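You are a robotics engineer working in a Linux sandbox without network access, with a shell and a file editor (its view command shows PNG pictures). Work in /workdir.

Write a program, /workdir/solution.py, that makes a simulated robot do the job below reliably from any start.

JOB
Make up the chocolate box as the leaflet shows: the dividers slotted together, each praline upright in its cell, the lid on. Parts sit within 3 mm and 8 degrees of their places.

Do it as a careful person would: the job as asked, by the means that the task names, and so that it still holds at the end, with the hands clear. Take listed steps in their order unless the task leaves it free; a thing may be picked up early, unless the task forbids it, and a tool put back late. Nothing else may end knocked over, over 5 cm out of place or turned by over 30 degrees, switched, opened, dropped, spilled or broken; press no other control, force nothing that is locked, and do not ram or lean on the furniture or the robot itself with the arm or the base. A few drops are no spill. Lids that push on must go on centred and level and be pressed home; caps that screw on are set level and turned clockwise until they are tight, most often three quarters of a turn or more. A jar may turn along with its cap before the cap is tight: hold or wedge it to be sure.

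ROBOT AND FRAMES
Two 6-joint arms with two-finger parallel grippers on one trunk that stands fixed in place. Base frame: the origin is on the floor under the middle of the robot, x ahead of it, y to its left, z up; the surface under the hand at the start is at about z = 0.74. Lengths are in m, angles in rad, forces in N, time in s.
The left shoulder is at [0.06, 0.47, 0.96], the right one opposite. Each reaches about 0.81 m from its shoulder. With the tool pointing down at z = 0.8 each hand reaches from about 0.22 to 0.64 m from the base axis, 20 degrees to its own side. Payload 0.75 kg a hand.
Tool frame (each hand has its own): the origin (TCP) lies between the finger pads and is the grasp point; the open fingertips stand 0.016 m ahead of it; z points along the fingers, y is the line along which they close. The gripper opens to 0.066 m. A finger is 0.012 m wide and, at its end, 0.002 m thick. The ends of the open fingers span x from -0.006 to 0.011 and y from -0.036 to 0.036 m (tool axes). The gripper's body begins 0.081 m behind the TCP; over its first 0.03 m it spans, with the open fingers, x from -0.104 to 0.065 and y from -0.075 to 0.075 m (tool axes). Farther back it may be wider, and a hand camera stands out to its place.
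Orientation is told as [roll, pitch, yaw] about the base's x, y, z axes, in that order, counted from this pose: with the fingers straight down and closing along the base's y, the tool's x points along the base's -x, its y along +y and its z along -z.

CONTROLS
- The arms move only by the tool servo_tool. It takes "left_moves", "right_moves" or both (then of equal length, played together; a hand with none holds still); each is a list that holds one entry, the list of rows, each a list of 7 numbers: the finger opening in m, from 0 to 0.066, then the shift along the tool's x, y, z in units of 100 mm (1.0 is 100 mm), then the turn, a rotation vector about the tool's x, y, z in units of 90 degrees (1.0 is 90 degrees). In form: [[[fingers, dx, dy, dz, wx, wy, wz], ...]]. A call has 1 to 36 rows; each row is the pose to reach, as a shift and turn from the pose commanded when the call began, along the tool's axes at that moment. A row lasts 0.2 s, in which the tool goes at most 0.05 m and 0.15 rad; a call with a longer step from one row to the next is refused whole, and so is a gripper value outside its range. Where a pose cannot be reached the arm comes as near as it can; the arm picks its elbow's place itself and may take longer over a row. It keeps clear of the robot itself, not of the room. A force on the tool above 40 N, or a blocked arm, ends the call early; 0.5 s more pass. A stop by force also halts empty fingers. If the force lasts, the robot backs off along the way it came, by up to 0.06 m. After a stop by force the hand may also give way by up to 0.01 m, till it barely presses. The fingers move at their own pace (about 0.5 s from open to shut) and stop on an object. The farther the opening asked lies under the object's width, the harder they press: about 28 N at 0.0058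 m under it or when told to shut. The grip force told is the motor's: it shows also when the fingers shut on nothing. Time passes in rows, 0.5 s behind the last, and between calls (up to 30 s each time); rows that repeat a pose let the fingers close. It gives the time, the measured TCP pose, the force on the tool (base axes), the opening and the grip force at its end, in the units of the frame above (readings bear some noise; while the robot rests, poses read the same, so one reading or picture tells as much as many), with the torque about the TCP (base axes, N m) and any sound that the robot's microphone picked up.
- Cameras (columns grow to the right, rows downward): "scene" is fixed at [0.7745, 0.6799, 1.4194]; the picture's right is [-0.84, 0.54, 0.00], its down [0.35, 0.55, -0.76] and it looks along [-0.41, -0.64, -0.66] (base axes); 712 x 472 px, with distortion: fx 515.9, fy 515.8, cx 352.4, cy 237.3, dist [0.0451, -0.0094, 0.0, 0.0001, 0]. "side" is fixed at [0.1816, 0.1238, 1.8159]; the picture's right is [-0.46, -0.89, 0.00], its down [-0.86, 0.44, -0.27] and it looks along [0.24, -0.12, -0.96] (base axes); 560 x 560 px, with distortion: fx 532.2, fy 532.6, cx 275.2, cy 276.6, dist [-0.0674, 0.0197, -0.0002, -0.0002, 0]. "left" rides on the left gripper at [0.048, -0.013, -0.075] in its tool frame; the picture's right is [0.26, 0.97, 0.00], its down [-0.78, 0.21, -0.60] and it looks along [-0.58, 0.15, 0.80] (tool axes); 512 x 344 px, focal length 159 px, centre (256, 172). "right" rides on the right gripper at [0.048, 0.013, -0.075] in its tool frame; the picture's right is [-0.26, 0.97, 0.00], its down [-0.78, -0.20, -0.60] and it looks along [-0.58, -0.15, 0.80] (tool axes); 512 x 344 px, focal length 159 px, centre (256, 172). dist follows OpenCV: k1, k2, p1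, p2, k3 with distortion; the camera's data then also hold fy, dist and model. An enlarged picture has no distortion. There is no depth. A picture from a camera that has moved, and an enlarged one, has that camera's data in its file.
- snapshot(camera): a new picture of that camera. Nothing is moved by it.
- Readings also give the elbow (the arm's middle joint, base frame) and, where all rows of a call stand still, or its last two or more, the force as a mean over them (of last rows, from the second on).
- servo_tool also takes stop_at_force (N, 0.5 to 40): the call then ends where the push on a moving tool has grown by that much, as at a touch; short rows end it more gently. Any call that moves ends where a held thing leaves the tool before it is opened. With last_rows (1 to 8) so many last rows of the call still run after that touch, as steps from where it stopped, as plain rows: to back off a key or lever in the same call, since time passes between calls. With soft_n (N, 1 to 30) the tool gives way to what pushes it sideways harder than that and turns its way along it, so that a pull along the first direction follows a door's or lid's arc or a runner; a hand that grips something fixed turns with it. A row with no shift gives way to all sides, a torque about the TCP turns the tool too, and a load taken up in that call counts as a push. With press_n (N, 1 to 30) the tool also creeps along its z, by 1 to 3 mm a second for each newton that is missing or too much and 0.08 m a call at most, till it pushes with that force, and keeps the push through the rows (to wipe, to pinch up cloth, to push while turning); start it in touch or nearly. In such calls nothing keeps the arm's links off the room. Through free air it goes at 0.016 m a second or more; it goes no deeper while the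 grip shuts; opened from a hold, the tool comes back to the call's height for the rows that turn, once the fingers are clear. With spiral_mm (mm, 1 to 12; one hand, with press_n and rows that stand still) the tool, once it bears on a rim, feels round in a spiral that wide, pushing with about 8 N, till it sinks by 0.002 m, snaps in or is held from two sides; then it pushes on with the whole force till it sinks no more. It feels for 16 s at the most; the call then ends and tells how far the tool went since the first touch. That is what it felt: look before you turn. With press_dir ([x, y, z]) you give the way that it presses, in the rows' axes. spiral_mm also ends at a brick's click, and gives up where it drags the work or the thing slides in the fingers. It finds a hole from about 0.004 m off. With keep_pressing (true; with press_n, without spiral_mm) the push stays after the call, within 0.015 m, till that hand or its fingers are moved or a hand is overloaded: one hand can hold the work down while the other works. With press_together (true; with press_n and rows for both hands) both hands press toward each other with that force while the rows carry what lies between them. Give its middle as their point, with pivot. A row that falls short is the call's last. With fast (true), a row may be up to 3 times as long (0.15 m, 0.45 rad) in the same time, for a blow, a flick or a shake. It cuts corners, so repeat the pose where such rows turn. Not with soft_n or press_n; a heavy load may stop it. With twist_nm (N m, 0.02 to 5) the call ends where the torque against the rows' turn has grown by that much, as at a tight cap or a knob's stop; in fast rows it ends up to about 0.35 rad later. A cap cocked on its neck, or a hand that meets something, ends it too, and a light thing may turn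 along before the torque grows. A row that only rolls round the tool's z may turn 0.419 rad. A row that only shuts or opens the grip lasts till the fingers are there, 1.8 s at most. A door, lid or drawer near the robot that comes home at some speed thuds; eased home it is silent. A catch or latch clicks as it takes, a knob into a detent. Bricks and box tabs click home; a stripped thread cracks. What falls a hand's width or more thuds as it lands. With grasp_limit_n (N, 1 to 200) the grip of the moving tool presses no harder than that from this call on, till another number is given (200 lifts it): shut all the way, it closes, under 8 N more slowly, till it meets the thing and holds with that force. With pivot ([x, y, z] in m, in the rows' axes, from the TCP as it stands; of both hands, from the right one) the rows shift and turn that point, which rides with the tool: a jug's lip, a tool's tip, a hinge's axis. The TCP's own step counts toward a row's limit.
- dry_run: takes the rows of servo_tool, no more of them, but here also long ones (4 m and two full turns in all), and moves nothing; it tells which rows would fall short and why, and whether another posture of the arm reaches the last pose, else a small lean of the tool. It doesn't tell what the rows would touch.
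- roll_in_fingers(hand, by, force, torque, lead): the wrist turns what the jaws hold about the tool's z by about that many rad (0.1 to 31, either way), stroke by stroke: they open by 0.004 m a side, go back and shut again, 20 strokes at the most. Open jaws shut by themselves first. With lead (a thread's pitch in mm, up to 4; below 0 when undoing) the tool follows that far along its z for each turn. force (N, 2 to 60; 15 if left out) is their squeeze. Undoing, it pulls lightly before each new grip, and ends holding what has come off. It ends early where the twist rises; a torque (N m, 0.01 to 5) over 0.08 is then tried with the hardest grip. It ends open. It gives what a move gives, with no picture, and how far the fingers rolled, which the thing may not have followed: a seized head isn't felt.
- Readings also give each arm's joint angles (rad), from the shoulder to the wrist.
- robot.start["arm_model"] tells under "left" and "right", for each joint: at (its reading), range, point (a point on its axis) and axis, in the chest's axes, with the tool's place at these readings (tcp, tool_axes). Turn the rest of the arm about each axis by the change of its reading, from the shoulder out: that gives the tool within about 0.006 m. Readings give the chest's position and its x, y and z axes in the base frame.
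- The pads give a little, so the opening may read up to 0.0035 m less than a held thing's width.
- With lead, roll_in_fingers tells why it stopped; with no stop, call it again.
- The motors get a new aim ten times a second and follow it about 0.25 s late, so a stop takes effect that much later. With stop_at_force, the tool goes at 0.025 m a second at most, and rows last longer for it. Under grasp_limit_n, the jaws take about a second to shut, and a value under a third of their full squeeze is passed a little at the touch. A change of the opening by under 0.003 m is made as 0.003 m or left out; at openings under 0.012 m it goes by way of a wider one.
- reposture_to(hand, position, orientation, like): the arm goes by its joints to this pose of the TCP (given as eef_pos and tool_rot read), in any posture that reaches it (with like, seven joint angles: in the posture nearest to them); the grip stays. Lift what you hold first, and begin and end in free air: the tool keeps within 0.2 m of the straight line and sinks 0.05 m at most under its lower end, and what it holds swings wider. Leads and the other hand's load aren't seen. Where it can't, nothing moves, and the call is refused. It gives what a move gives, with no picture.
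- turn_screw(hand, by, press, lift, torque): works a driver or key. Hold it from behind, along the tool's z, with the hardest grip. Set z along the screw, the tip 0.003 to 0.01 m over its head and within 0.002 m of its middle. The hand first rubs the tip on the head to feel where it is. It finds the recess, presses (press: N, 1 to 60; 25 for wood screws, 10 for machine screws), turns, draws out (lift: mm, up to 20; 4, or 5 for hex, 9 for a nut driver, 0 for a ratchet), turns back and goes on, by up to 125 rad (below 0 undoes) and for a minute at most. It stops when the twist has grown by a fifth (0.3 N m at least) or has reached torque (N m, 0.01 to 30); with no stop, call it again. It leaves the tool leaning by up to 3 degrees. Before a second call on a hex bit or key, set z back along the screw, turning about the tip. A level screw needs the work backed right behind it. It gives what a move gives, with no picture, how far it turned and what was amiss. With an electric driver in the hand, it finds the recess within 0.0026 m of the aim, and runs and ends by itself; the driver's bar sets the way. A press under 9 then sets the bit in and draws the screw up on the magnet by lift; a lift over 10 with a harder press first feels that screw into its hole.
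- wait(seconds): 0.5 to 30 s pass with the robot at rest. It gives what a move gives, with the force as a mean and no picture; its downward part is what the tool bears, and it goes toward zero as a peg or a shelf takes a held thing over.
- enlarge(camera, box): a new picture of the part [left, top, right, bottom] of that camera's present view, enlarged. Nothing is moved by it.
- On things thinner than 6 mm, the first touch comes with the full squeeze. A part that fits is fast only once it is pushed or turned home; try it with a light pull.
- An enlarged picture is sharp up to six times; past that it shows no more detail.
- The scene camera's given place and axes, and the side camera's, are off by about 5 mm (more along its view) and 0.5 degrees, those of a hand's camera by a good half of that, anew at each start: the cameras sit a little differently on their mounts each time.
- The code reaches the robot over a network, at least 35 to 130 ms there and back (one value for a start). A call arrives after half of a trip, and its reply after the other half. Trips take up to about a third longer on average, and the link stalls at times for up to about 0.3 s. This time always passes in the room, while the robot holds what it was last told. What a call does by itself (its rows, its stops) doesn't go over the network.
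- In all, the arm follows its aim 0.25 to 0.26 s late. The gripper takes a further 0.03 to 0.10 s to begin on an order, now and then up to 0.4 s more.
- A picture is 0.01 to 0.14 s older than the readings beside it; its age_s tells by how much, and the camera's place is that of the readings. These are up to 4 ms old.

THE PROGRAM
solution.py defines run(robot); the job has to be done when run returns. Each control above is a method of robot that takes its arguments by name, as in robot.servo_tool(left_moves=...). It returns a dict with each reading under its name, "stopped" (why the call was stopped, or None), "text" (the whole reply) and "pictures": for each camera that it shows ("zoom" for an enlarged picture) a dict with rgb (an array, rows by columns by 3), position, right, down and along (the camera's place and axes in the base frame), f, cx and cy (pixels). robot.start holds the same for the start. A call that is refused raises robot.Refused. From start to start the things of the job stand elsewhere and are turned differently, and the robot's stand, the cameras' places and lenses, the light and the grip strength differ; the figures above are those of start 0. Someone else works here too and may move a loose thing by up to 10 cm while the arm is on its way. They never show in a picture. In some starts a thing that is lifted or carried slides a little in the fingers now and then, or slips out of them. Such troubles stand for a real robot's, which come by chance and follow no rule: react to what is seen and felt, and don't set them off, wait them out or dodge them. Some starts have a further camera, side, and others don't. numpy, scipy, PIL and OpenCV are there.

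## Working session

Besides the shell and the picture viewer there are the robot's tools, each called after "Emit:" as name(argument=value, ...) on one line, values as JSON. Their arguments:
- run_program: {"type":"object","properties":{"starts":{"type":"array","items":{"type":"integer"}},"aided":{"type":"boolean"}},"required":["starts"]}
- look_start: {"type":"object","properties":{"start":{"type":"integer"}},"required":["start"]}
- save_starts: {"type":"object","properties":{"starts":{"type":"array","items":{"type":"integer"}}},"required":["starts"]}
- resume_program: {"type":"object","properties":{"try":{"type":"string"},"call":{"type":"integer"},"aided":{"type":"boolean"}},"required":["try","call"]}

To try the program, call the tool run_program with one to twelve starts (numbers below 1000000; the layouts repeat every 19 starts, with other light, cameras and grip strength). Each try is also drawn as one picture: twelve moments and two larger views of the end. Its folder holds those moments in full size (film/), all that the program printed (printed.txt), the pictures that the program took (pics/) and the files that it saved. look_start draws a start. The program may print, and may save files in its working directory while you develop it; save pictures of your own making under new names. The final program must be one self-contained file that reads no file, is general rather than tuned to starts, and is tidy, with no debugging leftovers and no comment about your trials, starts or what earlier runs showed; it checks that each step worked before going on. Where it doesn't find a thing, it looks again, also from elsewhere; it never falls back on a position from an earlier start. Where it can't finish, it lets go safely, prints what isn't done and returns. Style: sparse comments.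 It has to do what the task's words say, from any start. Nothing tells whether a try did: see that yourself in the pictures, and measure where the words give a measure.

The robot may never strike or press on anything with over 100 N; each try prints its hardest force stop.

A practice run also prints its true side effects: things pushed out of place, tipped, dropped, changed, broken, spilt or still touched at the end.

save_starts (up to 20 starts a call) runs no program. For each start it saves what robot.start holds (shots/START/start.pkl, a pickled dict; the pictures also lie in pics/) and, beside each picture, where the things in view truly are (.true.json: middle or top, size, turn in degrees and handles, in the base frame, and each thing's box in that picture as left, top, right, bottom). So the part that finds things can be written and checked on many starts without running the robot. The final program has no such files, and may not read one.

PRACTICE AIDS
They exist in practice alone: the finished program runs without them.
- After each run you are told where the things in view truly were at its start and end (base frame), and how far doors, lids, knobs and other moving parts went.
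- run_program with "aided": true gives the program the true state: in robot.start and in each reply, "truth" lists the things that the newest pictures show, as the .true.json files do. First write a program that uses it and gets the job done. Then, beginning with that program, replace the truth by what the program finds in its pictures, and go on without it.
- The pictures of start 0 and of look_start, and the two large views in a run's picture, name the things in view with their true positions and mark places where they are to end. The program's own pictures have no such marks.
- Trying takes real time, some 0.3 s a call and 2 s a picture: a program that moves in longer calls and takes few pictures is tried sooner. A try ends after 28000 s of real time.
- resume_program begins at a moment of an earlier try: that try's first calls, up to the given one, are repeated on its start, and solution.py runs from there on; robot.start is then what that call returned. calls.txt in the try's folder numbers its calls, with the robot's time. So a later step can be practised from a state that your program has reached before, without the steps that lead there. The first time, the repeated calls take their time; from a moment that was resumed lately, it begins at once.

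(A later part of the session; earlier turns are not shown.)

```bash
cd /workdir && cat src/50_find.py src/55_pralines_seen.py src/70_table.py
```

```text
# ---------------------------------------------------------------- finding things on the table

CELL = 2 * MM
GRID = np.dstack(np.meshgrid(np.arange(0.16, 0.78, CELL), np.arange(-0.68, 0.76, CELL), indexing="ij"))
STANDING = (0.02, 0.02, 0.5 * MM, 0.003, 0.003, 0.2)
FREE = (0.02, 0.02, 0.02, 0.08, 0.08, 0.2)


def rectified(view, z):
    """The picture as seen from above at height z, and how much each cell of it counts."""
    points = np.dstack([GRID, np.full(GRID.shape[:2], z)])
    pixels, depth = view.project(points), view.depth(points)
    steep = (view.pose.p[2] - z) / np.linalg.norm(points - view.pose.p, axis=-1)
    detail = np.minimum(view.f * CELL / np.maximum(depth, 0.05), 1.5)
    return view.colours(pixels), view.shows(pixels) * (depth > 0.05) * (steep > 0.4) * detail ** 2 * steep ** 3


def overhead(views, z, *measures):
    totals, weights = np.zeros((len(measures), *GRID.shape[:2])), 1e-3
    for view in views:
        rgb, weight = rectified(view, z)
        for total, measure in zip(totals, measures):
            total += weight * (measure(rgb) if callable(measure) else likeness(rgb, measure))
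        weights = weights + weight
    return (totals / weights).astype(np.float32)


def footprint(pose, length, width):
    local = (GRID - pose.p[:2]) @ pose.R[:2, :2]
    return (np.abs(local) < np.array([length, width]) * MM / 2).all(-1)


def matches(score, z, count, apart, yaws=np.arange(0, 180, 5) * DEG):
    """Best places of a pattern; score gets a function that averages a map over a zone of the pattern."""
    x, y = np.meshgrid(*[np.arange(-55, 56) * CELL / MM] * 2, indexing="ij")
    best, best_yaw = np.full(GRID.shape[:2], -9.0), np.zeros(GRID.shape[:2])
    for yaw in yaws:
        u, v = np.abs(x * np.cos(yaw) + y * np.sin(yaw)), np.abs(y * np.cos(yaw) - x * np.sin(yaw))

        def mean(layer, zone):
            mask = zone(u, v).astype(np.float32)
            return cv2.filter2D(layer, -1, mask / mask.sum(), borderType=cv2.BORDER_CONSTANT)

        mean.yaw = yaw
        value = score(mean)
        best_yaw[value > best] = yaw
        best = np.maximum(best, value)
    found = []
    for _ in range(count):
        at = np.unravel_index(best.argmax(), best.shape)
        found.append((float(best[at]), flat(*GRID[at], z, best_yaw[at])))
        best[np.linalg.norm(GRID - GRID[at], axis=-1) < apart] = -9
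    return found


def border(length, width, inner, outer):
    def zone(u, v):
        beyond = np.maximum(u - length / 2, v - width / 2)
        return (beyond > inner) & (beyond < outer)
    return zone


def ribbon(u, v):
    return (u < 80) & (v < 7)


def box_candidates(views, packed=False):
    red, gold = overhead(views, TABLE + RIM / 2, RED, GOLD)

    def score(mean):
        value = mean(red, border(163, 83, -5, 3)) - mean(red, border(163, 83, 15, 25))
        return value if packed else value - mean(red + gold, lambda u, v: (u < 55) & (v < 15))

    return [pose for value, pose in matches(score, TABLE, 3, 0.06) if value > 0.2]


def lid_candidates(views):
    red, gold = overhead(views, BOARD + LID_HEIGHT, RED, GOLD)

    def score(mean):
        return np.minimum(mean(gold, ribbon) - mean(gold, lambda u, v: (u < 80) & (v > 22) & (v < 38)),
                          2 * (mean(red, border(168, 88, -4, 1)) - mean(red, border(168, 88, 15, 25))))

    return [pose for value, pose in matches(score, BOARD, 2, 0.06) if value > 0.2]


def divider_candidates(views, length, clear):
    gold, mat = overhead(views, BOARD + DIVIDER_HEIGHT - MM, GOLD, MAT)
    gold = ramp(gold, 0.04, 0.2) * clear

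    def beside(u, v):
        return (u < length / 2) & (v > 15) & (v < 22)

    def score(mean):
        def strip(low, high):
            return mean(gold, lambda u, v: (u >= low) & (u < high) & (v < 2.1))

        along = np.min([strip(k * length / 6, (k + 1) * length / 6) for k in range(3)], 0)
        return (along - strip(length / 2 + 3, length / 2 + 13) - mean(gold, beside)) * ramp(mean(mat, beside), 0.1, 0.4)

    log('div',[(round(v,2),(p.p[:2]*1e3).astype(int).tolist()) for v,p in matches(score, BOARD, 2 if length>100 else 5, 0.04, np.arange(0, 180, 3) * DEG)])  #DBG
    return [pose for value, pose in matches(score, BOARD, 3, 0.04, np.arange(0, 180, 3) * DEG) if value > 0.55]


def oddness(rgb):
    """How much a place differs from the ground around it."""
    ground = cv2.medianBlur(rgb.astype(np.uint8), 31) + 12.0
    change = np.log((rgb + 12.0) / ground)
    tint = np.linalg.norm(change - change.mean(-1, keepdims=True), axis=-1)
    return np.maximum.reduce([ramp(tint, 0.15, 0.3), ramp(change.mean(-1), -0.45, -0.75), ramp(change[..., 2], 0.1, 0.3)])


def praline_candidates(views, clear):
    odd = overhead(views, TABLE + 0.018, oddness)[0]

    def score(mean):
        return (mean(odd, lambda u, v: np.hypot(u, v) < 12) - 1.5 * mean(odd, lambda u, v: np.abs(np.hypot(u, v) - 21) < 2)) * clear

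    return [pose.p for value, pose in matches(score, TABLE + 0.014, 14, 0.022, [0]) if value > 0.3]


def ground_marks(views):
    """Where the mats lie, and what the leaflet covers."""
    grey, light = overhead(views, BOARD, MAT, lambda rgb: rgb[..., 1])
    wood = np.median(light[(grey < 0.1) & (light > 30) & (np.abs(GRID[..., 0] - 0.5) < 0.15)])
    paper = cv2.morphologyEx(((grey > 0.5) & (light > wood)).astype(np.uint8), cv2.MORPH_OPEN, np.ones((3, 3)))
    _, labels, sizes, _ = cv2.connectedComponentsWithStats(paper * (GRID[..., 0] > 0.56))
    leaflet = (labels > 0) & (sizes[labels, cv2.CC_STAT_WIDTH] * CELL > 0.15)
    return cv2.morphologyEx((grey > 0.5).astype(np.uint8), cv2.MORPH_OPEN, np.ones((7, 7))) > 0, np.maximum.accumulate(leaflet)


def table_front(views):
    """How far each place lies behind the table's front edge."""
    colours = np.log(np.dstack(overhead(views, TABLE, *[lambda rgb, k=k: rgb[..., k] for k in range(3)])) + 12)
    jump = np.linalg.norm(colours[3:] - colours[:-3], axis=-1)
    columns = np.flatnonzero(np.abs(GRID[0, :, 1]) < 0.6)
    slopes, rows = np.arange(-4, 5) * 0.01, np.arange(10, 100)
    shifts = np.round(slopes[:, None] * GRID[0, columns, 1] / CELL).astype(int)
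    score = np.percentile(jump[np.maximum(rows[:, None, None] + shifts, 0), columns], 35, axis=-1)
    last = np.flatnonzero(score.max(1) > 0.3 * score.max())[-1]
    score[:max(last - 3, 0)] = 0
    row, slope = np.unravel_index(score.argmax(), score.shape)
    return GRID[..., 0] - GRID[rows[row] + 2, 0, 0] - slopes[slope] * GRID[..., 1]


def along_axis(p, axis):
    """A pose with this z axis."""
    spin = np.cross(UP, axis)
    return Pose(p, turn(spin / (norm(spin) + 1e-9) * np.arccos(np.clip(axis[2], -1, 1))) if axis[2] > -0.9999 else turn([np.pi, 0, 0]))


def directions(count):
    z, angle = np.linspace(1, -1, count), np.arange(count) * 2.39996
    return np.c_[np.sqrt(1 - z * z) * np.cos(angle), np.sqrt(1 - z * z) * np.sin(angle), z]


class Patch:
    """The part of a view around a point, seen straight on, rated for cup and for each dome."""

    SIDE, GRAIN = 84, 0.7 * MM

    def __init__(self, view, point):
        self.eye, distance = view.pose.p, norm(point - view.pose.p)
        self.pose = along_axis(self.eye, (point - self.eye) / distance)
        self.f = distance / self.GRAIN
        u = (np.arange(2 * self.SIDE) - self.SIDE + 0.5) / 2 / self.f
        pixels = view.project(self.pose @ (np.dstack([*np.meshgrid(u, u), np.ones((len(u), len(u)))]) * distance))
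        rgb, shown = view.colours(pixels), view.shows(pixels)
        pale = likeness(rgb, WHITE)
        ground = np.percentile(pale[shown & (np.hypot(*np.meshgrid(u, u)) * distance > 0.02)], 70) if shown.mean() > 0.5 else 9
        maps = {stuff: likeness(rgb, stuff) for stuff in (CUP, RED, GOLD, BLUE)}
        coloured = np.maximum.reduce(list(maps.values()))
        maps[WHITE] = 0.35 * (1 - coloured) + 0.65 * ramp(pale - ground, 0.1, 0.3) * (1 - coloured)
        for stuff in (RED, GOLD, BLUE):
            maps[stuff] = np.maximum(maps[stuff], 0.5 * ramp(rgb.max(-1), 215, 245) * ramp(pale - ground, 0.1, 0.3))
        self.maps = {stuff: cv2.resize(((2 * like - 1) * shown).astype(np.float32), (self.SIDE,) * 2, interpolation=cv2.INTER_AREA)
                     for stuff, like in maps.items()}

    def masks(self, colour, pose):
        """Where the cup and the dome would show."""
        cup, dome = masks = np.zeros((2, self.SIDE, self.SIDE), np.uint8)
        for mask, part in zip(masks, PRALINE[colour]):
            q = self.pose.inv @ (pose @ part.corners)
            pixels = q[:, :2] / q[:, 2:] * self.f + (self.SIDE - 1) / 2
            cv2.fillConvexPoly(mask, cv2.convexHull(np.round(pixels * 8).astype(np.int32)), 1, cv2.LINE_8, 3)
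        if (self.eye - pose.p) @ pose.R[:, 2] > 0:
            return cup > dome, dome > 0
        return cup > 0, dome > cup

    def score(self, colour, pose):
        cup, dome = self.masks(colour, pose)
        return (self.maps[CUP][cup].sum() + self.maps[colour][dome].sum()) * (self.GRAIN / (12.3 * MM)) ** 2 / np.pi

    def match(self, colour, pose):
        """Best score with the praline shifted across the view, and the ray to it there."""
        edge = self.SIDE // 2 - 24
        scores = sum(cv2.matchTemplate(self.maps[stuff], mask[edge:-edge, edge:-edge].astype(np.float32), cv2.TM_CCORR)
                     for stuff, mask in zip((CUP, colour), self.masks(colour, pose)))
        _, best, _, at = cv2.minMaxLoc(scores)
        return best, self.pose.R @ np.r_[(np.array(at) - edge) / self.f, 1]


def nearest_point(eyes, rays, guess):
    """Where the rays meet, leaning on the guess's height."""
    rows = [np.eye(3) - np.outer(ray, ray) / (ray @ ray) for ray in rays]
    prior = np.diag([1e-6, 1e-6, 0.02])
    return np.linalg.solve(sum(rows) + prior, sum(row @ eye for row, eye in zip(rows, eyes)) + prior @ guess)


class Praline:
    """Colour and pose of the praline near a point; quality tells whether there is one."""

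    def __init__(self, views, point, colours=tuple(DOMES), axes=directions(120), height=5 * MM, others=()):
        patches, found = [Patch(view, point) for view in views], []
        for colour in colours:
            for axis in axes:
                scores, rays = zip(*[patch.match(colour, along_axis(point, axis)) for patch in patches])
                found.append((sum(scores), colour, axis, rays))
        found.sort(key=lambda each: -each[0])
        self.quality = -9
        for _, colour, axis, rays in found[:4]:
            guess = along_axis(nearest_point([patch.eye for patch in patches], rays, point), axis)
            fit = Fit(views, PRALINE[colour], guess, [CUP, colour], (height, height, height, 0.2, 0.2, 1e-3), (2.5, 1.5, 1), 2 * MM, others)
            quality = np.mean([patch.score(colour, fit.pose) for patch in patches])
            if quality > self.quality:
                self.quality, self.colour, self.pose, self.fit = quality, colour, fit.pose, fit


# ---------------------------------------------------------------- what stands where; the box

TIP = 16 * MM
LEVEL = (0.02, 0.02, 0.7 * MM, 0.3 * DEG, 0.3 * DEG, 0.2)


def pinch(x, y, z, yaw, lean=0.0):
    """Tool pose with the fingertips at this point."""
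    return Pose([x, y, z], pointing_down(yaw, lean)) @ Pose([0, 0, -TIP])


def apart(a, b):
    """Distance and angle between two poses of a thing whose ends are alike."""
    change = (b.inv @ turned_like(a, b)).vector
    return norm(change[:3]), norm(change[3:])


def both_ways(pose):
    return [pose, pose @ flat(0, 0, 0, np.pi)]


class Table(Cell):
    def __init__(self, robot):
        super().__init__(robot)
        self.lid, self.dividers, self.sweets, self.packed = None, {LONG: [], SHORT: []}, [], []
        self.known_heights = (None,)

    # ------------------------------------------------------------ finding

    def searches(self, arm, near):
        """Sets of pictures of a growing area."""
        views = []
        for side, slant in ((0, 0), (0.6, 0.3), (-0.6, 0.3)):
            pose = self.viewpoint(arm, near, 0.3, side, slant)
            if pose:
                self.travel(arm, pose)
                views.append(self.look(arm))
                yield views
        for each in self.arms:
            self.park(each)
        yield self.survey()

    def close_up(self, arm, shape, guess, stuffs, sigma, reach=(6, 3, 1.5, 1), others=()):
        view = self.zoom(arm, corners(shape, guess))
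        fit = Fit([view], shape, guess, stuffs, sigma, reach, others=others)
        log('close',arm.side,view.n,fit.pose,round(fit.share,2),fit.count); keep(view,[(shape,fit.pose)],[fit])  #DBG
        return fit

    def clear_ground(self, *spared):
        things = [(self.box, 163, 83), (self.lid, 168, 88)]
        things += [(pose, kind.length, 20) for kind, poses in self.dividers.items() for pose in poses]
        clear = (self.front > 0) & (GRID[..., 0] < 0.72) & ~self.leaflet
        for pose, length, width in things:
            if pose is not None and not any(pose is other for other in spared):
                clear &= ~footprint(pose, length + 20, width + 24)
        return clear

    def heights(self, spared=None):
        """How high things stand on the table, but for the praline at spared."""
        heights = np.where(self.mats, BOARD, TABLE) + np.minimum(np.cumsum(self.leaflet, 0) * CELL * 2.2, 0.2)
        heights[~self.clear_ground() & (self.front > 0) & (GRID[..., 0] < 0.72) & ~self.leaflet & ~footprint(self.box, 190, 110)] = BOARD + 0.04
        heights[footprint(self.box, 169, 89)] = TABLE + RIM
        for point in self.sweets:
            if spared is None or norm(point - spared) > 0.012:
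                heights[np.linalg.norm(GRID - point[:2], axis=-1) < 0.016] = point[2] + 0.013
        return heights.astype(np.float32)

    def clearance(self, tool, gap, spared=None):
        key = (self.box, len(self.sweets), id(self.sweets), id(spared))
        if key != self.known_heights[0]:
            self.known_heights = key, self.heights(spared), self.sweets, spared
        points = tool @ np.vstack([finger_points(gap), HAND_POINTS])
        at = np.clip(np.round((points[:, :2] - GRID[0, 0]) / CELL).astype(int), 0, np.array(GRID.shape[:2]) - 1)
        return (points[:, 2] - self.known_heights[1][at[:, 0], at[:, 1]]).min()

    def find_box(self, arm):
        for views in self.searches(arm, self.box.p):
            for guess in [self.box] + box_candidates(views, bool(self.packed)):
                fit = Fit(views, BOX, turned_like(guess, self.box), [RED], FREE, (8, 4, 2), 4 * MM, self.contents(guess))
                if fit.share > 0.55 and not (self.lid and norm(fit.pose.p - self.lid.p) < 0.06):
                    self.box = level(fit.pose, fit.pose.p[2])
                    pose = self.viewpoint(arm, self.box.p + UP * RIM / 2, 0.22)
                    self.travel(arm, pose or arm.pose)
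                    fit = self.close_up(arm, BOX, self.box, [RED], FREE, others=self.contents(self.box))
                    if fit.share > 0.6:
                        self.box = fit.pose
                        return
        raise Trouble("the box is not found")

    def contents(self, box):
        return [(shape, box @ place) for shape, place in self.packed]

    def lid_in(self, views):
        fits = [Fit(views, LID, guess, [RED], STANDING, (6, 3, 2), 4 * MM) for guess in lid_candidates(views)
                if norm(guess.p - self.box.p) > 0.06]
        return next((fit.pose for fit in fits if fit.share > 0.35), None)

    def find_dividers(self, views, kind):
        self.dividers[kind] = []
        clear = self.clear_ground(self.lid) & (np.linalg.norm(GRID - self.left.chain.shoulder[:2], axis=-1) < 0.66)
        if self.lid:
            clear &= ~footprint(self.lid, 184, 60)
        guesses = divider_candidates(views, kind.length, clear)[:1 if kind is LONG else 3]
        self.dividers[kind] = [Fit(views, kind, guess, [SHINE], STANDING, (3, 2), 3 * MM).pose for guess in guesses]

    def take_stock(self):
        views = self.survey()
        own = [view for view in views if view.pose.p[1] > -0.05]
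        self.front = table_front(views)
        self.mats, self.leaflet = ground_marks(views)
        self.mats &= ~footprint(self.box, 185, 105)
        self.lid = self.lid_in(own)
        self.find_dividers(own, LONG)
        self.find_dividers(own, SHORT)
        self.sweets = praline_candidates(views, self.clear_ground())
        log('stock',.16-self.front[0,340],self.lid,list(self.dividers.values()),np.array(self.sweets)[:,:2].round(3).tolist())  #DBG

    # ------------------------------------------------------------ the box

    def standing_things(self):
        taken = ~self.clear_ground(self.box)
        for sweet in self.sweets[:9]:
            taken |= np.linalg.norm(GRID - sweet[:2], axis=-1) < 0.022
        return taken

    def work_spot(self):
        """A place on the bare table where both hands reach all of the box."""
        taken = (self.standing_things() | self.mats | (self.front < 4 * MM)).astype(np.float32)
        left, right = (arm.chain.shoulder[:2] for arm in self.arms)
        facing = np.arctan2(GRID[..., 1] - left[1], GRID[..., 0] - left[0])

        def score(mean):
            R = about_z(mean.yaw)[:2, :2]
            to_left = np.max([np.linalg.norm(GRID + R @ [x, 0] - left, axis=-1) for x in (-0.04, 0.04)], 0)
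            to_right = np.max([np.linalg.norm(GRID + R @ c - right, axis=-1) for c in np.array(cuboid((-0.06, 0.06), (-0.02, 0.02), (0,)))[:, :2]], 0)
            cost = (np.maximum(to_left - 0.53, 0) / 0.03) ** 2 + (np.maximum(to_right - 0.6, 0) / 0.06) ** 2 + (wrap(mean.yaw - facing, np.pi) / 0.8) ** 2
            return 8 - cost - 3000 * mean(taken, border(163, 83, -99, 4)) - 30 * mean(taken, border(163, 83, -99, 14))

        value, spot = matches(score, TABLE, 1, 0, np.arange(0, 180, 7.5) * DEG)[0]
        log('spot',spot,value)  #DBG
        if value < -8:
            raise Trouble("there is no room for the box")
        return spot

    def bring_box(self, arm):
        for _ in range(5):
            self.find_box(arm)
            distance, angle = apart(self.box, self.spot)
            if distance < 0.012 and angle < 6 * DEG:
                return
            self.carry_box(arm, self.spot)
        raise Trouble("the box could not be brought within reach")

    def carry_box(self, arm, spot):
        walls = [(x, y, 0) for x in (-55, -25, 0, 25, 55) for y in (-40.25, 40.25)] + [(x, 0, 90) for x in (-80.25, 80.25)]
        options = []
        for x, y, yaw in walls:
            for lean in np.arange(0, 0.65, 0.1):
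                for back in (0, 180):
                    grip = pinch(x * MM, y * MM, RIM - 14 * MM, (yaw + back) * DEG, lean)
                    for goal in both_ways(spot) + [flat(*spot.p + [0.06, 0, 0], self.box.yaw)]:
                        stretch = max(arm.stretch(self.box @ grip), arm.stretch(goal @ grip))
                        cost = (np.hypot(x, y) / 50) ** 2 + (lean / 0.3) ** 2 + (max(stretch - 0.53, 0) / 0.03) ** 2
                        cost += abs(wrap(goal.yaw - self.box.yaw)) + 50 * (apart(goal, spot)[0] > 0.01)
                        options += [(cost, grip, goal)] if stretch < 0.58 else []
        options.sort(key=lambda option: option[0])
        for _, grip, goal in options:
            spin = wrap(goal.yaw - self.box.yaw)
            way = [flat(*(self.box.p + (goal.p - self.box.p) * k), self.box.yaw + spin * k) for k in np.linspace(0, 1, 7)]
            if all(arm.can(pose @ grip + UP * 0.03, 0.59) for pose in way):
                break
        else:
            raise Trouble("the box is out of reach")
        taken = self.standing_things()
        lift = UP * (0.04 if any((footprint(pose, 175, 95) & taken).any() for pose in way) else 0.018)
        log('carry',grip,goal,lift)  #DBG
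        arm.opening = 0.03
        self.travel(arm, self.box @ grip + UP * 0.03)
        fit = self.close_up(arm, BOX, self.box, [RED], STANDING)
        if fit.share < 0.5:
            return
        arm.line(fit.pose @ grip + UP * 0.018, fit.pose @ grip)
        arm.trim(fit.pose @ grip, within=(2, 2, 2))
        arm.grip(0, grasp_limit_n=200)
        log('wall',arm.gap)  #DBG
        if 0.4 * MM < arm.gap < 4 * MM:
            arm.line(arm.pose + lift, *[pose @ grip + lift for pose in way[1:]])
            arm.line(goal @ grip + UP * MM, step=0.008)
            self.box = goal
        arm.grip(0.02)
        arm.line(arm.pose + UP * 0.035)
        arm.opening = WIDE

    def station(self):
        """Sets the right hand's camera beside the box."""
        for side in (0, 0.3, -0.3):
            pose = self.viewpoint(self.right, self.box.p + UP * RIM, 0.33, side, 0.45, ahead=0.45)
            if pose:
                self.right.opening = WIDE
                return self.travel(self.right, pose)
        raise Trouble("there is no view of the box")

    def watch(self, things=()):
        """Both hands' views of the box and of things at it, in the left arm's frame; None if the box is gone."""
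        views, poses = [], []
        points = np.vstack([corners(BOX, self.box)] + [corners(*thing) for thing in things])
        for arm in self.arms:
            view = self.zoom(arm, points)
            fit = Fit([view], BOX, level(self.box, TABLE), [RED], LEVEL, (8, 4, 2, 1), others=self.contents(self.box) + list(things))
            log('  watch',arm.side,view.n,fit.pose,round(fit.share,2),fit.count); keep(view,[(BOX,fit.pose)],[fit])  #DBG
            if fit.share < 0.45:
                return None
            views.append(view)
            poses.append(fit.pose)
        self.box = poses[0]
        views[1].pose = poses[0] @ poses[1].inv @ views[1].pose
        self.mask(views[1], self.right)
        return views

    def recover_box(self):
        """Finds the box with the right hand and sets it back, while the left one waits aside."""
        self.park(self.left)
        self.bring_box(self.right)
        self.station()
```

```bash
cd /workdir && cat src/75_dividers.py dev/hdr.py dev/x4.py build.py dev/ed.py dev/dbg.py
```

```text
# ---------------------------------------------------------------- dividers

LONG_PLACE = flat(0, 0, FLOOR, 0)
SHORT_PLACES = [flat(x * MM, 0, FLOOR, np.pi / 2) for x in (0, 40, -40)]
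IN_HOLDER = (1 * MM, 2 * MM, 0.5 * MM, 1.5 * DEG, 0.1 * DEG, 1.5 * DEG)
IN_HAND = (4 * MM, 0.5 * MM, 4 * MM, 2 * DEG, 4 * DEG, 0.5 * DEG)
KNOWN_IN_HAND = (0.3 * MM, 0.4 * MM, 0.2 * MM, 0.3 * DEG, 0.2 * DEG, 0.4 * DEG)
IN_BOX = (0.5 * MM, 3 * MM, 3 * MM, 2 * DEG, 1 * DEG, 3 * DEG)
ENTRY = RIM - FLOOR


def shifted(pose, lengthwise=(0,), up=(0,)):
    return [pose @ Pose([x * MM, 0, z * MM]) for x in lengthwise for z in up]


class DividerStep:
    """The left hand sets one divider, watched by the right hand's camera."""

    def __init__(self, table, kind, place):
        self.table, self.arm, self.kind, self.place = table, table.left, kind, place
        self.held = None

    def run(self):
        for _ in range(5):
            if self.fetch() and self.enter() and self.seat() and self.correct():
                self.table.packed.append((self.kind, self.place))
                return
        raise Trouble("a divider could not be set")

    def grasp(self, pose):
        arm = self.arm
        tool = level(pose, pose.p[2]) @ pinch(self.kind.along, 0, DIVIDER_HEIGHT - self.kind.depth, 0)
        lean = np.clip((arm.stretch(tool) - 0.58) / 0.2, 0, 0.07)
        R = turn(np.cross(tool.p - arm.chain.shoulder, UP) / arm.stretch(tool) * lean)
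        return Pose(tool @ [0, 0, TIP], R @ tool.R) @ Pose([0, 0, -TIP])

    def handy(self, pose):
        """The way round in which the hand best reaches it."""
        ways = [way for way in both_ways(pose) if self.arm.can(self.grasp(way) + UP * 0.04, 0.6)]
        if not ways:
            raise Trouble("a divider is out of reach")
        return min(ways, key=lambda way: abs(wrap(way.yaw - self.arm.bearing(way.p))))

    def pinch(self, pose):
        arm, goal = self.arm, self.grasp(pose)
        arm.opening = 0.016
        arm.line(goal + UP * 0.012, goal, step=0.006)
        arm.trim(goal, (0, 0, TIP), (0.8, 0.8, 1.2), 8)
        arm.grip(0, grasp_limit_n=200)
        self.held = Pose((arm.pose.inv @ pose).p * [1, 0, 1], goal.R.T @ level(pose, 0).R)
        log('pinched',round(arm.gap*1e3,2),arm.pose.inv@pose)  #DBG
        return self.holds()

    def holds(self):
        return 0.3 * MM < self.arm.gap < 3 * MM

    def let_go(self):
        arm = self.arm
        arm.grip(0.014)
        arm.line(arm.pose + UP * 0.016, arm.pose + UP * 0.046, step=0.008)

    def fetch(self):
        table, arm, kind = self.table, self.arm, self.kind
        if not table.dividers[kind]:
            self.search(arm.chain.shoulder * [1, 1, 0] + [0.38, -0.15, TABLE])
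        pose = self.handy(table.dividers[kind].pop())
        arm.opening = 0.036
        table.travel(arm, self.grasp(pose) + UP * 0.05)
        for shifts, sigma, reach in ((range(-21, 22, 7), STANDING, (8, 4, 2, 1)), ((0,), IN_HOLDER, (3, 1.5, 1))):
            view = table.zoom(arm, corners(kind, pose), (8 + max(shifts)) * MM)
            fit = Fit.best([view], [*kind, *kind.holder], shifted(pose, shifts), [SHINE, GOLD], sigma, reach)
            log('close',view.n,fit.pose,round(fit.share,2),fit.count); keep(view,[(kind,fit.pose)],[fit])  #DBG
            if fit.share < 0.4:
                self.search(pose.p)
                return False
            pose = fit.pose
            arm.line(self.grasp(pose) + UP * 0.02, step=0.01)
        if self.pinch(pose):
            arm.line(arm.pose + UP * 0.012, step=0.006)
        if not self.holds():
            self.let_go()
            self.search(pose.p)
        return self.holds()

    def search(self, near):
        self.arm.opening = WIDE
        for views in self.table.searches(self.arm, near):
            self.table.find_dividers(views, self.kind)
            if self.table.dividers[self.kind]:
                return self.table.station()
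        raise Trouble("a divider is not found")

    def tool(self, height, askew=0):
        return self.table.box @ self.place @ flat(0, 0, height, askew * self.kind.skew) @ self.held.inv

    def fit(self, views, guesses, sigma, reach):
        table = self.table
        others = [(BOX, table.box)] + [(kind, table.box @ place) for kind, place in table.packed if place is not self.place]
        fit = Fit.best(views, self.kind, guesses, [SHINE, GOLD], sigma, reach, others=others)
        log('  fit: hand',self.arm.pose.inv@fit.pose,'place',(table.box@self.place).inv@turned_like(fit.pose,table.box@self.place),round(fit.share,2),fit.count,self.arm.force); [keep(v,[(self.kind,fit.pose)],[fit]) for v in views]  #DBG
        return fit

    def measure(self, sigma):
        """Measures the box and the divider in the hand; tells whether both were seen."""
        guess = self.arm.pose @ self.held
        views = self.table.watch([(self.kind, guess)])
        if not views:
            return False
        fit = self.fit(views, [guess], sigma, (4, 2, 1))
        if fit.share < 0.6 and sigma is IN_HAND:
            tilted = [guess @ moved([0, 0, 0, 0, angle * DEG, 0]) for angle in (-8, 0, 8)]
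            fit = self.fit(views, [pose for each in tilted for pose in shifted(each, (-12, -6, 0, 6, 12), (0, -5))], sigma, (4, 2, 1))
        if fit.share > 0.4:
            self.held = self.arm.pose.inv @ fit.pose
        return True

    def choose_way(self):
        table, arm, best = self.table, self.arm, None
        for self.place in both_ways(self.place):
            tool = self.tool(0)
            cost = arm.stretch(tool) + 0.02 * tool.R[:, 0] @ (table.box.p - table.right.camera.p)
            if all(arm.can(self.tool(0.04, askew), 0.595) for askew in (0, 1)) and (best is None or cost < best[0]):
                best = cost, self.place
        if best is None:
            raise Trouble("the box is out of reach")
        self.place = best[1]

    def aim(self, height, askew, within):
        """Tells whether it got there; it backs off from what it lands on."""
        arm, goal, middle = self.arm, self.tool(height, askew), self.held @ [0, 0, DIVIDER_HEIGHT / 2]
        arm.line(goal, step=0.004)
        if (arm.pose @ middle - goal @ middle)[2] > 4.5 * MM:
            log('  blocked',height,goal.inv@arm.pose,arm.force)  #DBG
            arm.line(arm.pose + UP * 0.004)
            return False
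        arm.trim(goal, middle, within)
        return True

    def enter(self):
        """Lowers the divider askew between the walls and turns it straight there."""
        table, arm = self.table, self.arm
        low = 0.005 if self.kind is LONG else ENTRY - 0.003
        for _ in range(5):
            self.choose_way()
            table.travel(arm, self.tool(ENTRY + 0.012, 1))
            if not self.holds():
                return False
            if not self.measure(IN_HAND):
                table.recover_box()
            elif (self.aim(ENTRY + 0.003, 1, (1.2, 1.2, 1.5)) and self.measure(IN_HAND)
                  and self.aim(ENTRY + 0.003, 1, (1.2, 1.2, 1.5)) and self.aim(low, 1, (0.9, 0.9, 1))
                  and self.aim(low, 0, (0.8, 0.8, 1.2))):
                return self.holds()
        raise Trouble("a divider does not go into the box")

    def seat(self):
        """Lowers it to the floor, a short one through the slots, and lets go."""
        arm = self.arm
        above = 0.0015 if self.kind is LONG else 0.013
        for attempt in range(4):
            arm.line(self.tool(above + 0.001), step=0.004)
            self.measure(KNOWN_IN_HAND)
            if self.aim(above, 0, (0.6, 0.6, 1.2)) and self.kind is SHORT:
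                arm.line(self.tool(0.001), step=0.003)
            miss = (self.table.box @ self.place).inv @ arm.pose @ self.held
            log('  seat',attempt,miss,arm.force,round(arm.gap*1e3,2))  #DBG
            if not self.holds() or miss.p[2] < 0.006:
                break
        self.let_go()
        return True

    def inspect(self):
        """Where the divider stands, from its place."""
        table, arm = self.table, self.arm
        for _ in range(3):
            above = self.grasp(self.handy(table.box @ self.place)) + UP * 0.046
            aside = table.box.R[:, 0] * 0.055 * (self.kind is SHORT)
            arm.opening = WIDE
            table.travel(arm, min(above + aside, above + -aside, key=arm.stretch))
            views = table.watch([(self.kind, table.box @ self.place)])
            if views:
                place = table.box @ self.place
                fit = self.fit(views, shifted(place, up=(0, 5, 10)), IN_BOX, (4, 2, 1))
                return place.inv @ fit.pose if fit.share > 0.5 else None
            table.recover_box()
        raise Trouble("the box is not seen")

    def correct(self):
        for attempt in range(4):
            miss = self.inspect()
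            if miss is None:
                raise Trouble("a divider has fallen")
            aside = max(abs((miss @ [x, 0, 0.01])[1]) for x in (-0.04, 0.04))
            log(' CHECK',self.kind.length,miss,round(aside*1e3,1))  #DBG
            if aside < (1.3 if self.kind is LONG else 2.5) * MM and miss.p[2] < 2 * MM and miss.tilt < 6 * DEG:
                return True
            if attempt < 3:
                pose = self.handy(self.table.box @ self.place @ miss)
                self.place = turned_like(self.place, self.table.box.inv @ pose)
                self.table.travel(self.arm, self.grasp(pose) + UP * 0.03)
                if self.pinch(pose):
                    self.seat()
                else:
                    self.let_go()
        raise Trouble("a divider does not sit in its place")


import pickle,time
np.set_printoptions(suppress=True,linewidth=200,precision=2)
LAG=[];TRIM=[];PICS=[];LOG=[]
Pose.__repr__=lambda s:'<%s %s>'%((s.p*1e3).round(1),np.degrees(turn_of(s.R)).round(1))
def log(*a):
    LOG.append(' '.join(str(round(x,3)) if isinstance(x,float) else str(x) for x in a))
    try: open('log.txt','a').write(LOG[-1]+'\n')
    except Exception: pass
def _name(s):
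    s=list(s)
    return [k for k,v in globals().items() if k.isupper() and (isinstance(v,list) or hasattr(v,'parts')) and k not in('PICS','LOG') and len(list(v))>1 and list(v)[0] is s[0]][:1]
def keep(view,items=(),fits=()):
    PICS[view.n].setdefault('drawn',[]).append(dict(pose=(view.pose.p,view.pose.R),items=[(_name(s),p.p,p.R) for s,p in items],marks=[e for f in fits for v,P,e,n in getattr(f,'marks',[]) if v is view]))
def dump(c,**kw):
    pickle.dump(dict(pics=PICS,lag=LAG,log=LOG,cal=[(a.offsets,a.mount.p,a.mount.R) for a in c.arms],box=c.box and (c.box.p,c.box.R),**kw),open('z.pkl','wb'))
DEPTH=[1.5,0,-1.5]
def run(robot):
    import traceback
    c=Table(robot)
    try:
        c.tag='cal'; c.calibrate()
        c.tag='survey'; c.take_stock()
        w=PralineWork(c); c.tag='exam'
        if not w.collect(list(c.sweets)): w.search()
        c.park(c.right); c.spot=c.work_spot()
        c.tag='box'; c.bring_box(c.left); c.park(c.left); c.station()
        c.tag='long'; DividerStep(c,LONG,LONG_PLACE).run()
        for p in SHORT_PLACES:
            c.tag='short'; log('SHORT'); DividerStep(c,SHORT,p).run()
        c.park(c.left); c.tag='pral'
        for colour,place in w.cells(): w.pack(colour,place)
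        c.park(c.right)
    except Exception: log(traceback.format_exc()); print(traceback.format_exc()[-200:])
    finally: dump(c)
"""build.py [dev|final] [extra files]: joins src/*.py into solution.py; #DBG lines are for development only."""
import sys,glob
mode=sys.argv[1]; fs=sorted(glob.glob('/workdir/src/*.py'))
txt=[open(f).read() for f in fs]
if mode=='final':
    out=''.join(l for l in ''.join(txt).splitlines(True) if '#DBG' not in l).rstrip()+'\n'
else:
    out=txt[0]+open('/workdir/dev/hdr.py').read()+''.join(txt[1:])+''.join(open(f).read() for f in sys.argv[2:])
open('/workdir/solution.py','w').write(out); compile(out,'s','exec'); print(len(out.splitlines()),'lines')
import re
def sub(f,a,b):
    f='/workdir/src/'+f; s=open(f).read(); assert s.count(a)==1,(f,a,s.count(a)); open(f,'w').write(s.replace(a,b))
def func(f,name,new):
    """replace a whole function or method"""
    f='/workdir/src/'+f; L=open(f).read().split('\n')
    i=[k for k,l in enumerate(L) if re.match(r'\s*def '+name+r'\(',l) and len(l)-len(l.lstrip())<=4]; assert len(i)==1,(name,i); i=i[0]
    ind=len(L[i])-len(L[i].lstrip()); j=i+1
    while j<len(L) and (not L[j].strip() or len(L[j])-len(L[j].lstrip())>ind): j+=1
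    while not L[j-1].strip(): j-=1
    if new is None: L[i:j+(1 if ind else 2)]=[]
    else: L[i:j]=new.strip('\n').split('\n')
    open(f,'w').write('\n'.join(L))
import sys,glob,pickle,time,json
sys.path[:0]=['/workdir','/workdir/dev']
LAG=[];TRIM=[];PICS=[]
def log(*a): print(*a)
for _f in sorted(glob.glob('/workdir/src/*.py')): exec(compile(open(_f).read(),_f,'exec'))
from mont import mont
from truth import truth
np.set_printoptions(suppress=True,linewidth=200,precision=2)
Pose.__repr__=lambda s:'<%s %s>'%((s.p*1e3).round(1),np.degrees(turn_of(s.R)).round(1))
def draw(view,items=(),fits=(),k=2,hidden=True):
    im=view.rgb.astype(np.uint8)[...,::-1].copy()
    if hidden: im[view.hidden>0,0]=np.minimum(im[view.hidden>0,0].astype(int)+60,255)
    im=cv2.resize(im,None,fx=k,fy=k,interpolation=cv2.INTER_CUBIC)
    pt=lambda a:tuple(np.round(((a+.5)*k-.5)*16).astype(int))
    for f in fits:
        for v,P,e,n in getattr(f,'marks',[]):
            if v is view:
                for a in e: cv2.circle(im,pt(a),20,(255,0,0),-1,cv2.LINE_AA,4)
    for shape,pose in items:
        for st in set(p.stuff for p in shape):
            for a in contour(view,shape,pose,st,0.0012,[i for i in items if i[1] is not pose])[1]: cv2.circle(im,pt(a),10,(0,255,0),-1,cv2.LINE_AA,4)
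    return im
def start(i): return pickle.load(open(f'/workdir/shots/{i}/start.pkl','rb'))
def load(run):
    Z=pickle.load(open(f'/workdir/runs/{run}/z.pkl','rb')); return Z
def view(Z,n):
    p=dict(Z['pics'][n]); p['rgb']=cv2.imdecode(p['rgb'],1); v=View(p); v.pose=Pose(*p['pose']); v.hidden=cv2.imdecode(p['hidden'],0); v.tag=p['tag']; v.n=n
    v.arms=[(Pose(a[0],a[1]),a[2]) for a in p['arms']]; return v
def views(Z,tag): return [view(Z,n) for n,p in enumerate(Z['pics']) if p['tag'][0]==tag]

def keep(*a): pass
def shown(Z,n,k=1):
    v=view(Z,n); im=draw(v,k=k,hidden=False); pt=lambda a:tuple(np.round(((a+.5)*k-.5)*16).astype(int))
    for d in Z['pics'][n].get('drawn',[]):
        v.pose=Pose(*d['pose'])
        for name,p,R in d['items']:
            if name:
                S=globals()[name[0]]
                for st in set(q.stuff for q in S):
                    for a in contour(v,S,Pose(p,R),st,0.002)[1]: cv2.circle(im,pt(a),10,(0,255,0),-1,cv2.LINE_AA,4)
        for e in d['marks']:
            for a in e: cv2.circle(im,pt(a),14,(255,0,0),-1,cv2.LINE_AA,4)
    return im
def show(run,ns,cols=4,w=None,k=1,raw=False):
    Z=load(run); mont([draw(view(Z,n),k=k,hidden=False) if raw else shown(Z,n,k) for n in ns],cols,w=w,labels=ns)
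```

```bash
cd /workdir && cat src/80_pralines.py; cat dev/see.py dev/p4.py; ls dev; ls runs | tail -30
```

```text
# ---------------------------------------------------------------- pralines

FAR_ROW, NEAR_ROW = (RED, GOLD, BLUE, WHITE), (BLUE, WHITE, GOLD, RED)
GENTLE = 4
PAD = np.array([2.5 * MM, 0, TIP])
YAWS = np.arange(0, 360, 7.5) * DEG


def around(centre, R, depth):
    """Tool pose whose fingertips reach depth past the centre."""
    return Pose(centre - R @ (PAD - [0, 0, depth]), R)


def cell_clearance(place, points):
    """How far the lowest of these points (box axes) stays above the walls and dividers round a cell."""
    inside = (np.abs(points[:, :2] - place.p[:2]) < 18.7 * MM).all(1)
    over_wall = (np.abs(points[:, :2]) > [78.7 * MM, 38.7 * MM]).any(1)
    return (points[:, 2] - np.where(inside, FLOOR, np.where(over_wall, RIM, FLOOR + DIVIDER_HEIGHT))).min()


class PralineWork:
    """The right hand finds the pralines, stands fallen ones up and sets them in their cells."""

    def __init__(self, table):
        self.table, self.arm = table, table.right
        self.loose = []

    # ------------------------------------------------------------ looking

    def examine(self, point):
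        table, arm = self.table, self.arm
        poses = [table.viewpoint(arm, point, 0.17, side, slant) for side, slant in ((0, 0), (0.8, 0.4), (-0.8, 0.4), (0.4, 0.4), (-0.4, 0.4), (0, 0.5))]
        poses = [pose for pose in poses if pose and table.clearance(pose, WIDE) > 0.02]
        pairs = [(a, b) for k, a in enumerate(poses) for b in poses[k + 1:]]
        if not pairs:
            return None
        arm.opening, views = WIDE, []
        for pose in max(pairs, key=lambda pair: min(norm((pair[0] @ arm.mount).p - (pair[1] @ arm.mount).p), 0.11)):
            table.travel(arm, pose)
            views.append(table.zoom(arm, [point], 0.03))
        sweet = Praline(views, point)
        log('examine',[v.n for v in views],(point*1e3).round(),sweet.colour,sweet.pose.p*1e3,round(sweet.pose.tilt/DEG),round(sweet.quality,2),round(sweet.fit.share,2)); [keep(v,[(PRALINE[sweet.colour],sweet.pose)],[sweet.fit]) for v in views]  #DBG
        return sweet if sweet.quality > 0.45 and sweet.fit.share > 0.25 and abs(sweet.pose.p[2] - TABLE - 0.014) < 0.012 else None

    def note(self, sweet):
        if sweet and all(norm(sweet.pose.p - other.pose.p) > 0.015 for other in self.loose):
            self.loose.append(sweet)
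        self.table.sweets = [each.pose.p for each in self.loose]

    def forget(self, sweet):
        self.loose.remove(sweet)
        self.note(None)

    def collect(self, points):
        missing = 8 - sum(shape in PRALINE.values() for shape, _ in self.table.packed)
        for point in points:
            if len(self.loose) < missing and all(norm((point - sweet.pose.p)[:2]) > 0.018 for sweet in self.loose):
                self.note(self.examine(point))
        return len(self.loose) >= missing

    def search(self, near=None):
        table, arm = self.table, self.arm
        arm.opening = WIDE
        for views in table.searches(arm, arm.chain.shoulder * [1, 1, 0] + [0.38, 0.25, TABLE] if near is None else near):
            if self.collect(praline_candidates(views, table.clear_ground())):
                return

    # ------------------------------------------------------------ taking

    def take(self, sweet, R, depth):
        """Gives the praline's pose in the hand, or None where it was missed."""
        table, arm = self.table, self.arm
        centre, back = sweet.pose.p, -R[:, 2]
        self.forget(sweet)
        arm.opening = 0.05
        table.travel(arm, around(centre, R, depth) + back * 0.035)
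        view = table.zoom(arm, [centre], 0.028)
        seen = Praline([view], centre, [sweet.colour], [sweet.pose.R[:, 2]], 2 * MM)
        log('take',view.n,(seen.pose.p-centre)*1e3,round(seen.pose.tilt/DEG),round(seen.quality,2),round(seen.fit.share,2)); keep(view,[(PRALINE[sweet.colour],seen.pose)],[seen.fit])  #DBG
        if seen.quality > 0.4:
            goal = around(seen.pose.p, R, depth)
            arm.opening = 0.038
            arm.line(goal + back * 0.02, goal, step=0.008)
            arm.trim(goal, PAD, (1.2, 1.2, 1), 8)
            arm.grip(0, grasp_limit_n=GENTLE)
            held = arm.pose.inv @ Pose(seen.pose.p, sweet.pose.R)
            log('  gripped',sweet.colour,round(arm.gap*1e3,1),held.p*1e3,arm.reply['right_grip_force'])  #DBG
            if self.holds():
                arm.line(arm.pose + UP * 0.012, arm.pose + UP * 0.045, step=0.012)
            if self.holds():
                return Pose(held.p * [1, 0, 1], held.R)
            arm.grip(0.038)
        self.search(centre)
        return None

    def holds(self):
        return 0.015 < self.arm.gap < 0.031

    def carry(self, goal):
        arm = self.arm
        height = max(arm.pose.p[2], goal.p[2])
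        arm.line(arm.pose + UP * (height - arm.pose.p[2]))
        arm.swing(goal + UP * (height - goal.p[2]), step=0.025)
        arm.line(goal)
        log('  carried',round(arm.gap*1e3,1))  #DBG
        return self.holds()

    def can_work(self, tool, gap, spared=None):
        arm = self.arm
        return (self.table.clearance(tool, gap, spared) > 1.5 * MM and arm.can(tool, 0.59)
                and arm.can(tool + UP * 0.045, 0.59) and arm.can(tool + tool.R[:, 2] * -0.035, 0.59))

    def awkwardness(self, tool):
        arm = self.arm
        return (max(arm.stretch(tool) - 0.55, 0) / 0.025) ** 2 + 0.3 * wrap(heading(tool.R[:, 1]) - np.pi / 2 - arm.bearing(tool.p)) ** 2

    # ------------------------------------------------------------ standing up

    def stand_up(self, sweet):
        """Sets a praline down on a free spot, as near to upright as one turn of the wrist allows."""
        arm, axis, options = self.arm, sweet.pose.R[:, 2], []
        for yaw in YAWS:
            for lean in np.arange(-40, 51, 10) * DEG:
                R = pointing_down(yaw, lean)
                tool = around(sweet.pose.p, R, 4 * MM)
                for end in np.arange(-40, 46, 5) * DEG:
                    left = np.arccos(np.clip((pointing_down(yaw, end) @ R.T @ axis)[2], -1, 1))
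                    cost = 8 * left + 6 * (R[:, 1] @ axis) ** 2 + self.awkwardness(tool) + lean ** 2 + end ** 2
                    options.append((cost, yaw, lean, end))
        checked = {}
        for _, yaw, lean, end in sorted(options):
            R = pointing_down(yaw, lean)
            if (yaw, lean) not in checked:
                checked[yaw, lean] = self.can_work(around(sweet.pose.p, R, 4 * MM), 0.04, sweet.pose.p)
            if checked[yaw, lean] and end not in checked:
                checked[end] = self.free_spot(sweet, end)
            if checked[yaw, lean] and checked[end]:
                break
        else:
            raise Trouble("a praline is out of reach")
        centre, end_axes = checked[end]
        log('stand_up',round(sweet.pose.tilt/DEG),(np.array([yaw,lean,end,heading(end_axes[:,1])-np.pi/2])/DEG).round(),centre*1e3)  #DBG
        held = self.take(sweet, R, 4 * MM)
        if held is None:
            return
        lower = -corners(PRALINE[sweet.colour], Pose(R=end_axes @ held.R))[:, 2].min()
        tool = Pose(centre + UP * (lower + 2 * MM) - end_axes @ held.p, end_axes)
        if self.carry(tool + UP * 0.05):
            arm.line(tool, step=0.008)
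            arm.trim(tool, PAD, (9, 9, 1.5), 4)
            arm.grip(0.04)
            arm.line(arm.pose + end_axes[:, 2] * -0.035)
        before = len(self.loose)
        self.note(self.examine(centre + UP * CUP_HEIGHT))
        if len(self.loose) == before:
            self.search(centre)

    def free_spot(self, sweet, lean):
        """A point on level ground with room round it, and tool axes with this lean that reach it."""
        table, arm = self.table, self.arm
        ground = table.heights(sweet.pose.p)
        uneven = (cv2.morphologyEx(ground, cv2.MORPH_GRADIENT, np.ones((3, 3))) > 0) | (ground > BOARD + MM) | (table.front < 0.02)
        room = cv2.distanceTransform((~uneven).astype(np.uint8), cv2.DIST_L2, 3) * CELL
        value = np.minimum(room, 0.07) - 2 * (np.linalg.norm(GRID - arm.chain.shoulder[:2], axis=-1) - 0.43) ** 2 - 0.02 * np.abs(GRID[..., 1] + 0.25)
        for _ in range(6):
            at = np.unravel_index(value.argmax(), value.shape)
            value[np.linalg.norm(GRID - GRID[at], axis=-1) < 0.05] = -9
            point = np.r_[GRID[at], ground[at]]
            tools = [around(point + UP * 0.014, pointing_down(yaw, lean), 4 * MM) for yaw in YAWS[::2]]
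            for tool in sorted(tools, key=self.awkwardness)[:12]:
                if self.can_work(tool, 0.04, sweet.pose.p):
                    return point, tool.R
        return None

    # ------------------------------------------------------------ packing

    def cells(self):
        """Colours and places in the leaflet's order, as seen from the robot."""
        box = self.table.box
        leftward = 1 if box.R[1, 0] > 0 else -1
        return [(colour, Pose([leftward * (0.06 - 0.04 * k), leftward * side * 0.02, FLOOR + CUP_HEIGHT]))
                for side, row in ((-1, FAR_ROW), (1, NEAR_ROW)) for k, colour in enumerate(row)]

    def lowering(self, place, R, held_at):
        """The tool as low over a cell as the slightly opened fingers may go, and the praline's fall from there."""
        box = self.table.box
        tool = Pose(box @ place.p - R @ held_at, R)
        fall = max(0.5 * MM, 0.5 * MM - cell_clearance(place, (box.inv @ tool) @ finger_points(0.0285)))
        return tool + UP * fall, fall

    def plan(self, sweet, place, depth):
        """Tool axes for taking and for setting down, with the same lean."""
        options = []
        for lean in np.arange(0, 41, 5) * DEG:
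            ends = []
            for yaw in self.table.box.yaw + YAWS[::2]:
                tool, fall = self.lowering(place, pointing_down(yaw, lean), PAD - [0, 0, depth])
                ends.append((self.awkwardness(tool) + fall / (2 * MM), tool))
            starts = [around(sweet.pose.p, pointing_down(yaw, lean), depth) for yaw in YAWS[::2]]
            end = next((each for each in sorted(ends, key=lambda each: each[0])[:8] if self.arm.can(each[1], 0.595)), None)
            start = next((tool for tool in sorted(starts, key=self.awkwardness)[:14] if self.can_work(tool, 0.04, sweet.pose.p)), None)
            if start and end:
                options.append((end[0] + 0.5 * self.awkwardness(start) + 5 * lean ** 2, start.R, end[1].R))
        return min(options, key=lambda option: option[0], default=None)

    def see_box(self, things=()):
        table = self.table
        view = table.zoom(self.arm, corners(BOX, table.box))
        fit = Fit([view], BOX, level(table.box, TABLE), [RED], LEVEL, (8, 4, 2, 1), others=table.contents(table.box) + list(things))
        log('  box',view.n,fit.pose,round(fit.share,2),fit.count); keep(view,[(BOX,fit.pose)],[fit])  #DBG
        if fit.share > 0.5:
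            table.box = fit.pose
        return fit.share > 0.5

    def pack(self, colour, place):
        table, arm = self.table, self.arm
        for _ in range(12):
            fitting = [sweet for sweet in self.loose if sweet.colour == colour and sweet.pose.tilt < 14 * DEG]
            tipped = [sweet for sweet in self.loose if sweet.pose.tilt >= 14 * DEG]
            if not fitting:
                self.stand_up(tipped[0]) if tipped else self.search()
                continue
            sweet = min(fitting, key=lambda each: norm(each.pose.p - arm.chain.shoulder))
            sweet.pose = Pose(sweet.pose.p)
            depth = DEPTH[len(table.packed) % len(DEPTH)] * MM
            plan = self.plan(sweet, place, depth)
            if plan is None or plan[0] > 12 and norm(sweet.pose.p - arm.chain.shoulder) > 0.65:
                self.stand_up(sweet)
                continue
            log('PACK',colour,place.p*1e3,round(plan[0],1),[(np.array([heading(R[:,1])-np.pi/2-table.box.yaw,np.arccos(-R[2,2])])/DEG).round() for R in plan[1:]],depth)  #DBG
            held = self.take(sweet, plan[1], depth)
            if held and self.put(colour, place, plan[2], held):
                table.packed.append((PRALINE[colour], place))
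                return
        raise Trouble("a praline could not be set in its cell")

    def put(self, colour, place, R, held):
        table, arm = self.table, self.arm
        if not self.carry(Pose(table.box @ place.p + UP * 0.045 - R @ held.p, R)):
            self.search(arm.pose.p * [1, 1, 0] + UP * TABLE)
            return False
        if not self.see_box([(PRALINE[colour], arm.pose @ held)]):
            raise Trouble("the box is not seen")
        guess = arm.pose @ held
        view = table.zoom(arm, [guess.p], 0.012)
        fit = Fit([view], PRALINE[colour], along_axis(guess.p, guess.R[:, 2]), [CUP, colour], (1.5 * MM,) * 3 + (0.06, 0.06, 1e-3), (2.5, 1.5, 1))
        log('  in hand',view.n,held.p*1e3,arm.pose.inv@fit.pose.p*1e3,round(fit.pose.tilt/DEG),round(fit.share,2)); keep(view,[(PRALINE[colour],fit.pose)],[fit])  #DBG
        at = arm.pose.inv @ fit.pose.p * [1, 0, 1] if fit.share > 0.4 else held.p
        tool, fall = self.lowering(place, R, at)
        arm.line(tool + UP * 0.012, step=0.008)
        arm.trim(tool + UP * 0.012, at, (1, 1, 2), 6)
        arm.line(tool + UP * MM, step=0.004)
        arm.trim(tool + UP * 0.7 * MM, at, (0.7, 0.7, 1), 10)
        log('  release',round(fall*1e3,1),(table.box.inv@(arm.pose@at)-place.p)*1e3,arm.force)  #DBG
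        arm.grip(arm.gap + 0.0032)
        log('  opened',round(arm.gap*1e3,1),(table.box.inv@(arm.pose@at)-place.p)*1e3)  #DBG
        arm.line(arm.pose + UP * 0.02, step=0.007)
        arm.opening = WIDE
        arm.line(arm.pose + UP * 0.03)
        self.see_box()
        view = table.zoom(arm, [table.box @ place.p], 0.02)
        fit = Fit([view], PRALINE[colour], table.box @ place, [CUP, colour], (4 * MM, 4 * MM, 0.5 * MM, 0.02, 0.02, 1e-3), (6, 3, 1.5, 1), others=[(BOX, table.box)] + table.contents(table.box))
        log('  LANDED',view.n,(table.box.inv@fit.pose.p-place.p)*1e3,round(fit.share,2)); keep(view,[(PRALINE[colour],fit.pose)],[fit])  #DBG
        return True


from dbg import *
a=sys.argv; ns=[n for s in a[2].split(',') for n in (range(int(s.split('-')[0]),int(s.split('-')[1])+1) if '-' in s else [int(s)])]
show(a[1],ns,int(a[3]) if len(a)>3 else 4,int(a[4]) if len(a)>4 else 480,2 if len(a)>4 and int(a[4])>600 else 1,raw=len(a)>5)
from dbg import *
IM=[];lab=[]
for a in sys.argv[1:]:
    r,ns=a.split(':'); Z=load(r)
    for n in map(int,ns.split(',')):
        IM.append(shown(Z,n)); lab.append(f'{r[-2:]} {n}')
mont(IM,5,w=380,labels=lab)
b.py
base0.py
cal.pkl
dbg.py
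ed.py
hdr.py
kin0.py
m0.py
mont.py
p1.py
p2.py
p3.py
p4.py
see.py
sw11.pkl
sw15.pkl
t1.py
t2.py
t3.py
t4.py
t5.py
t6.py
t7.py
t8.py
u1.py
u2.py
u3.py
u4.py
u5.py
u6.py
u7.py
v1.py
v2.py
vis0.py
x1.py
x2.py
x3.py
x4.py
x5.py
009_start23
009_start24
009_start25
009_start27
009_start30
009_start31
010_start19
010_start23
010_start25
010_start31
011_start19
011_start23
012_start19
013_start19
013_start23
014_start19
014_start23
015_start19
015_start23
015_start25
015_start31
015_start39
015_start40
016_start19
016_start22
016_start23
016_start25
016_start26
016_start31
017_start19
```

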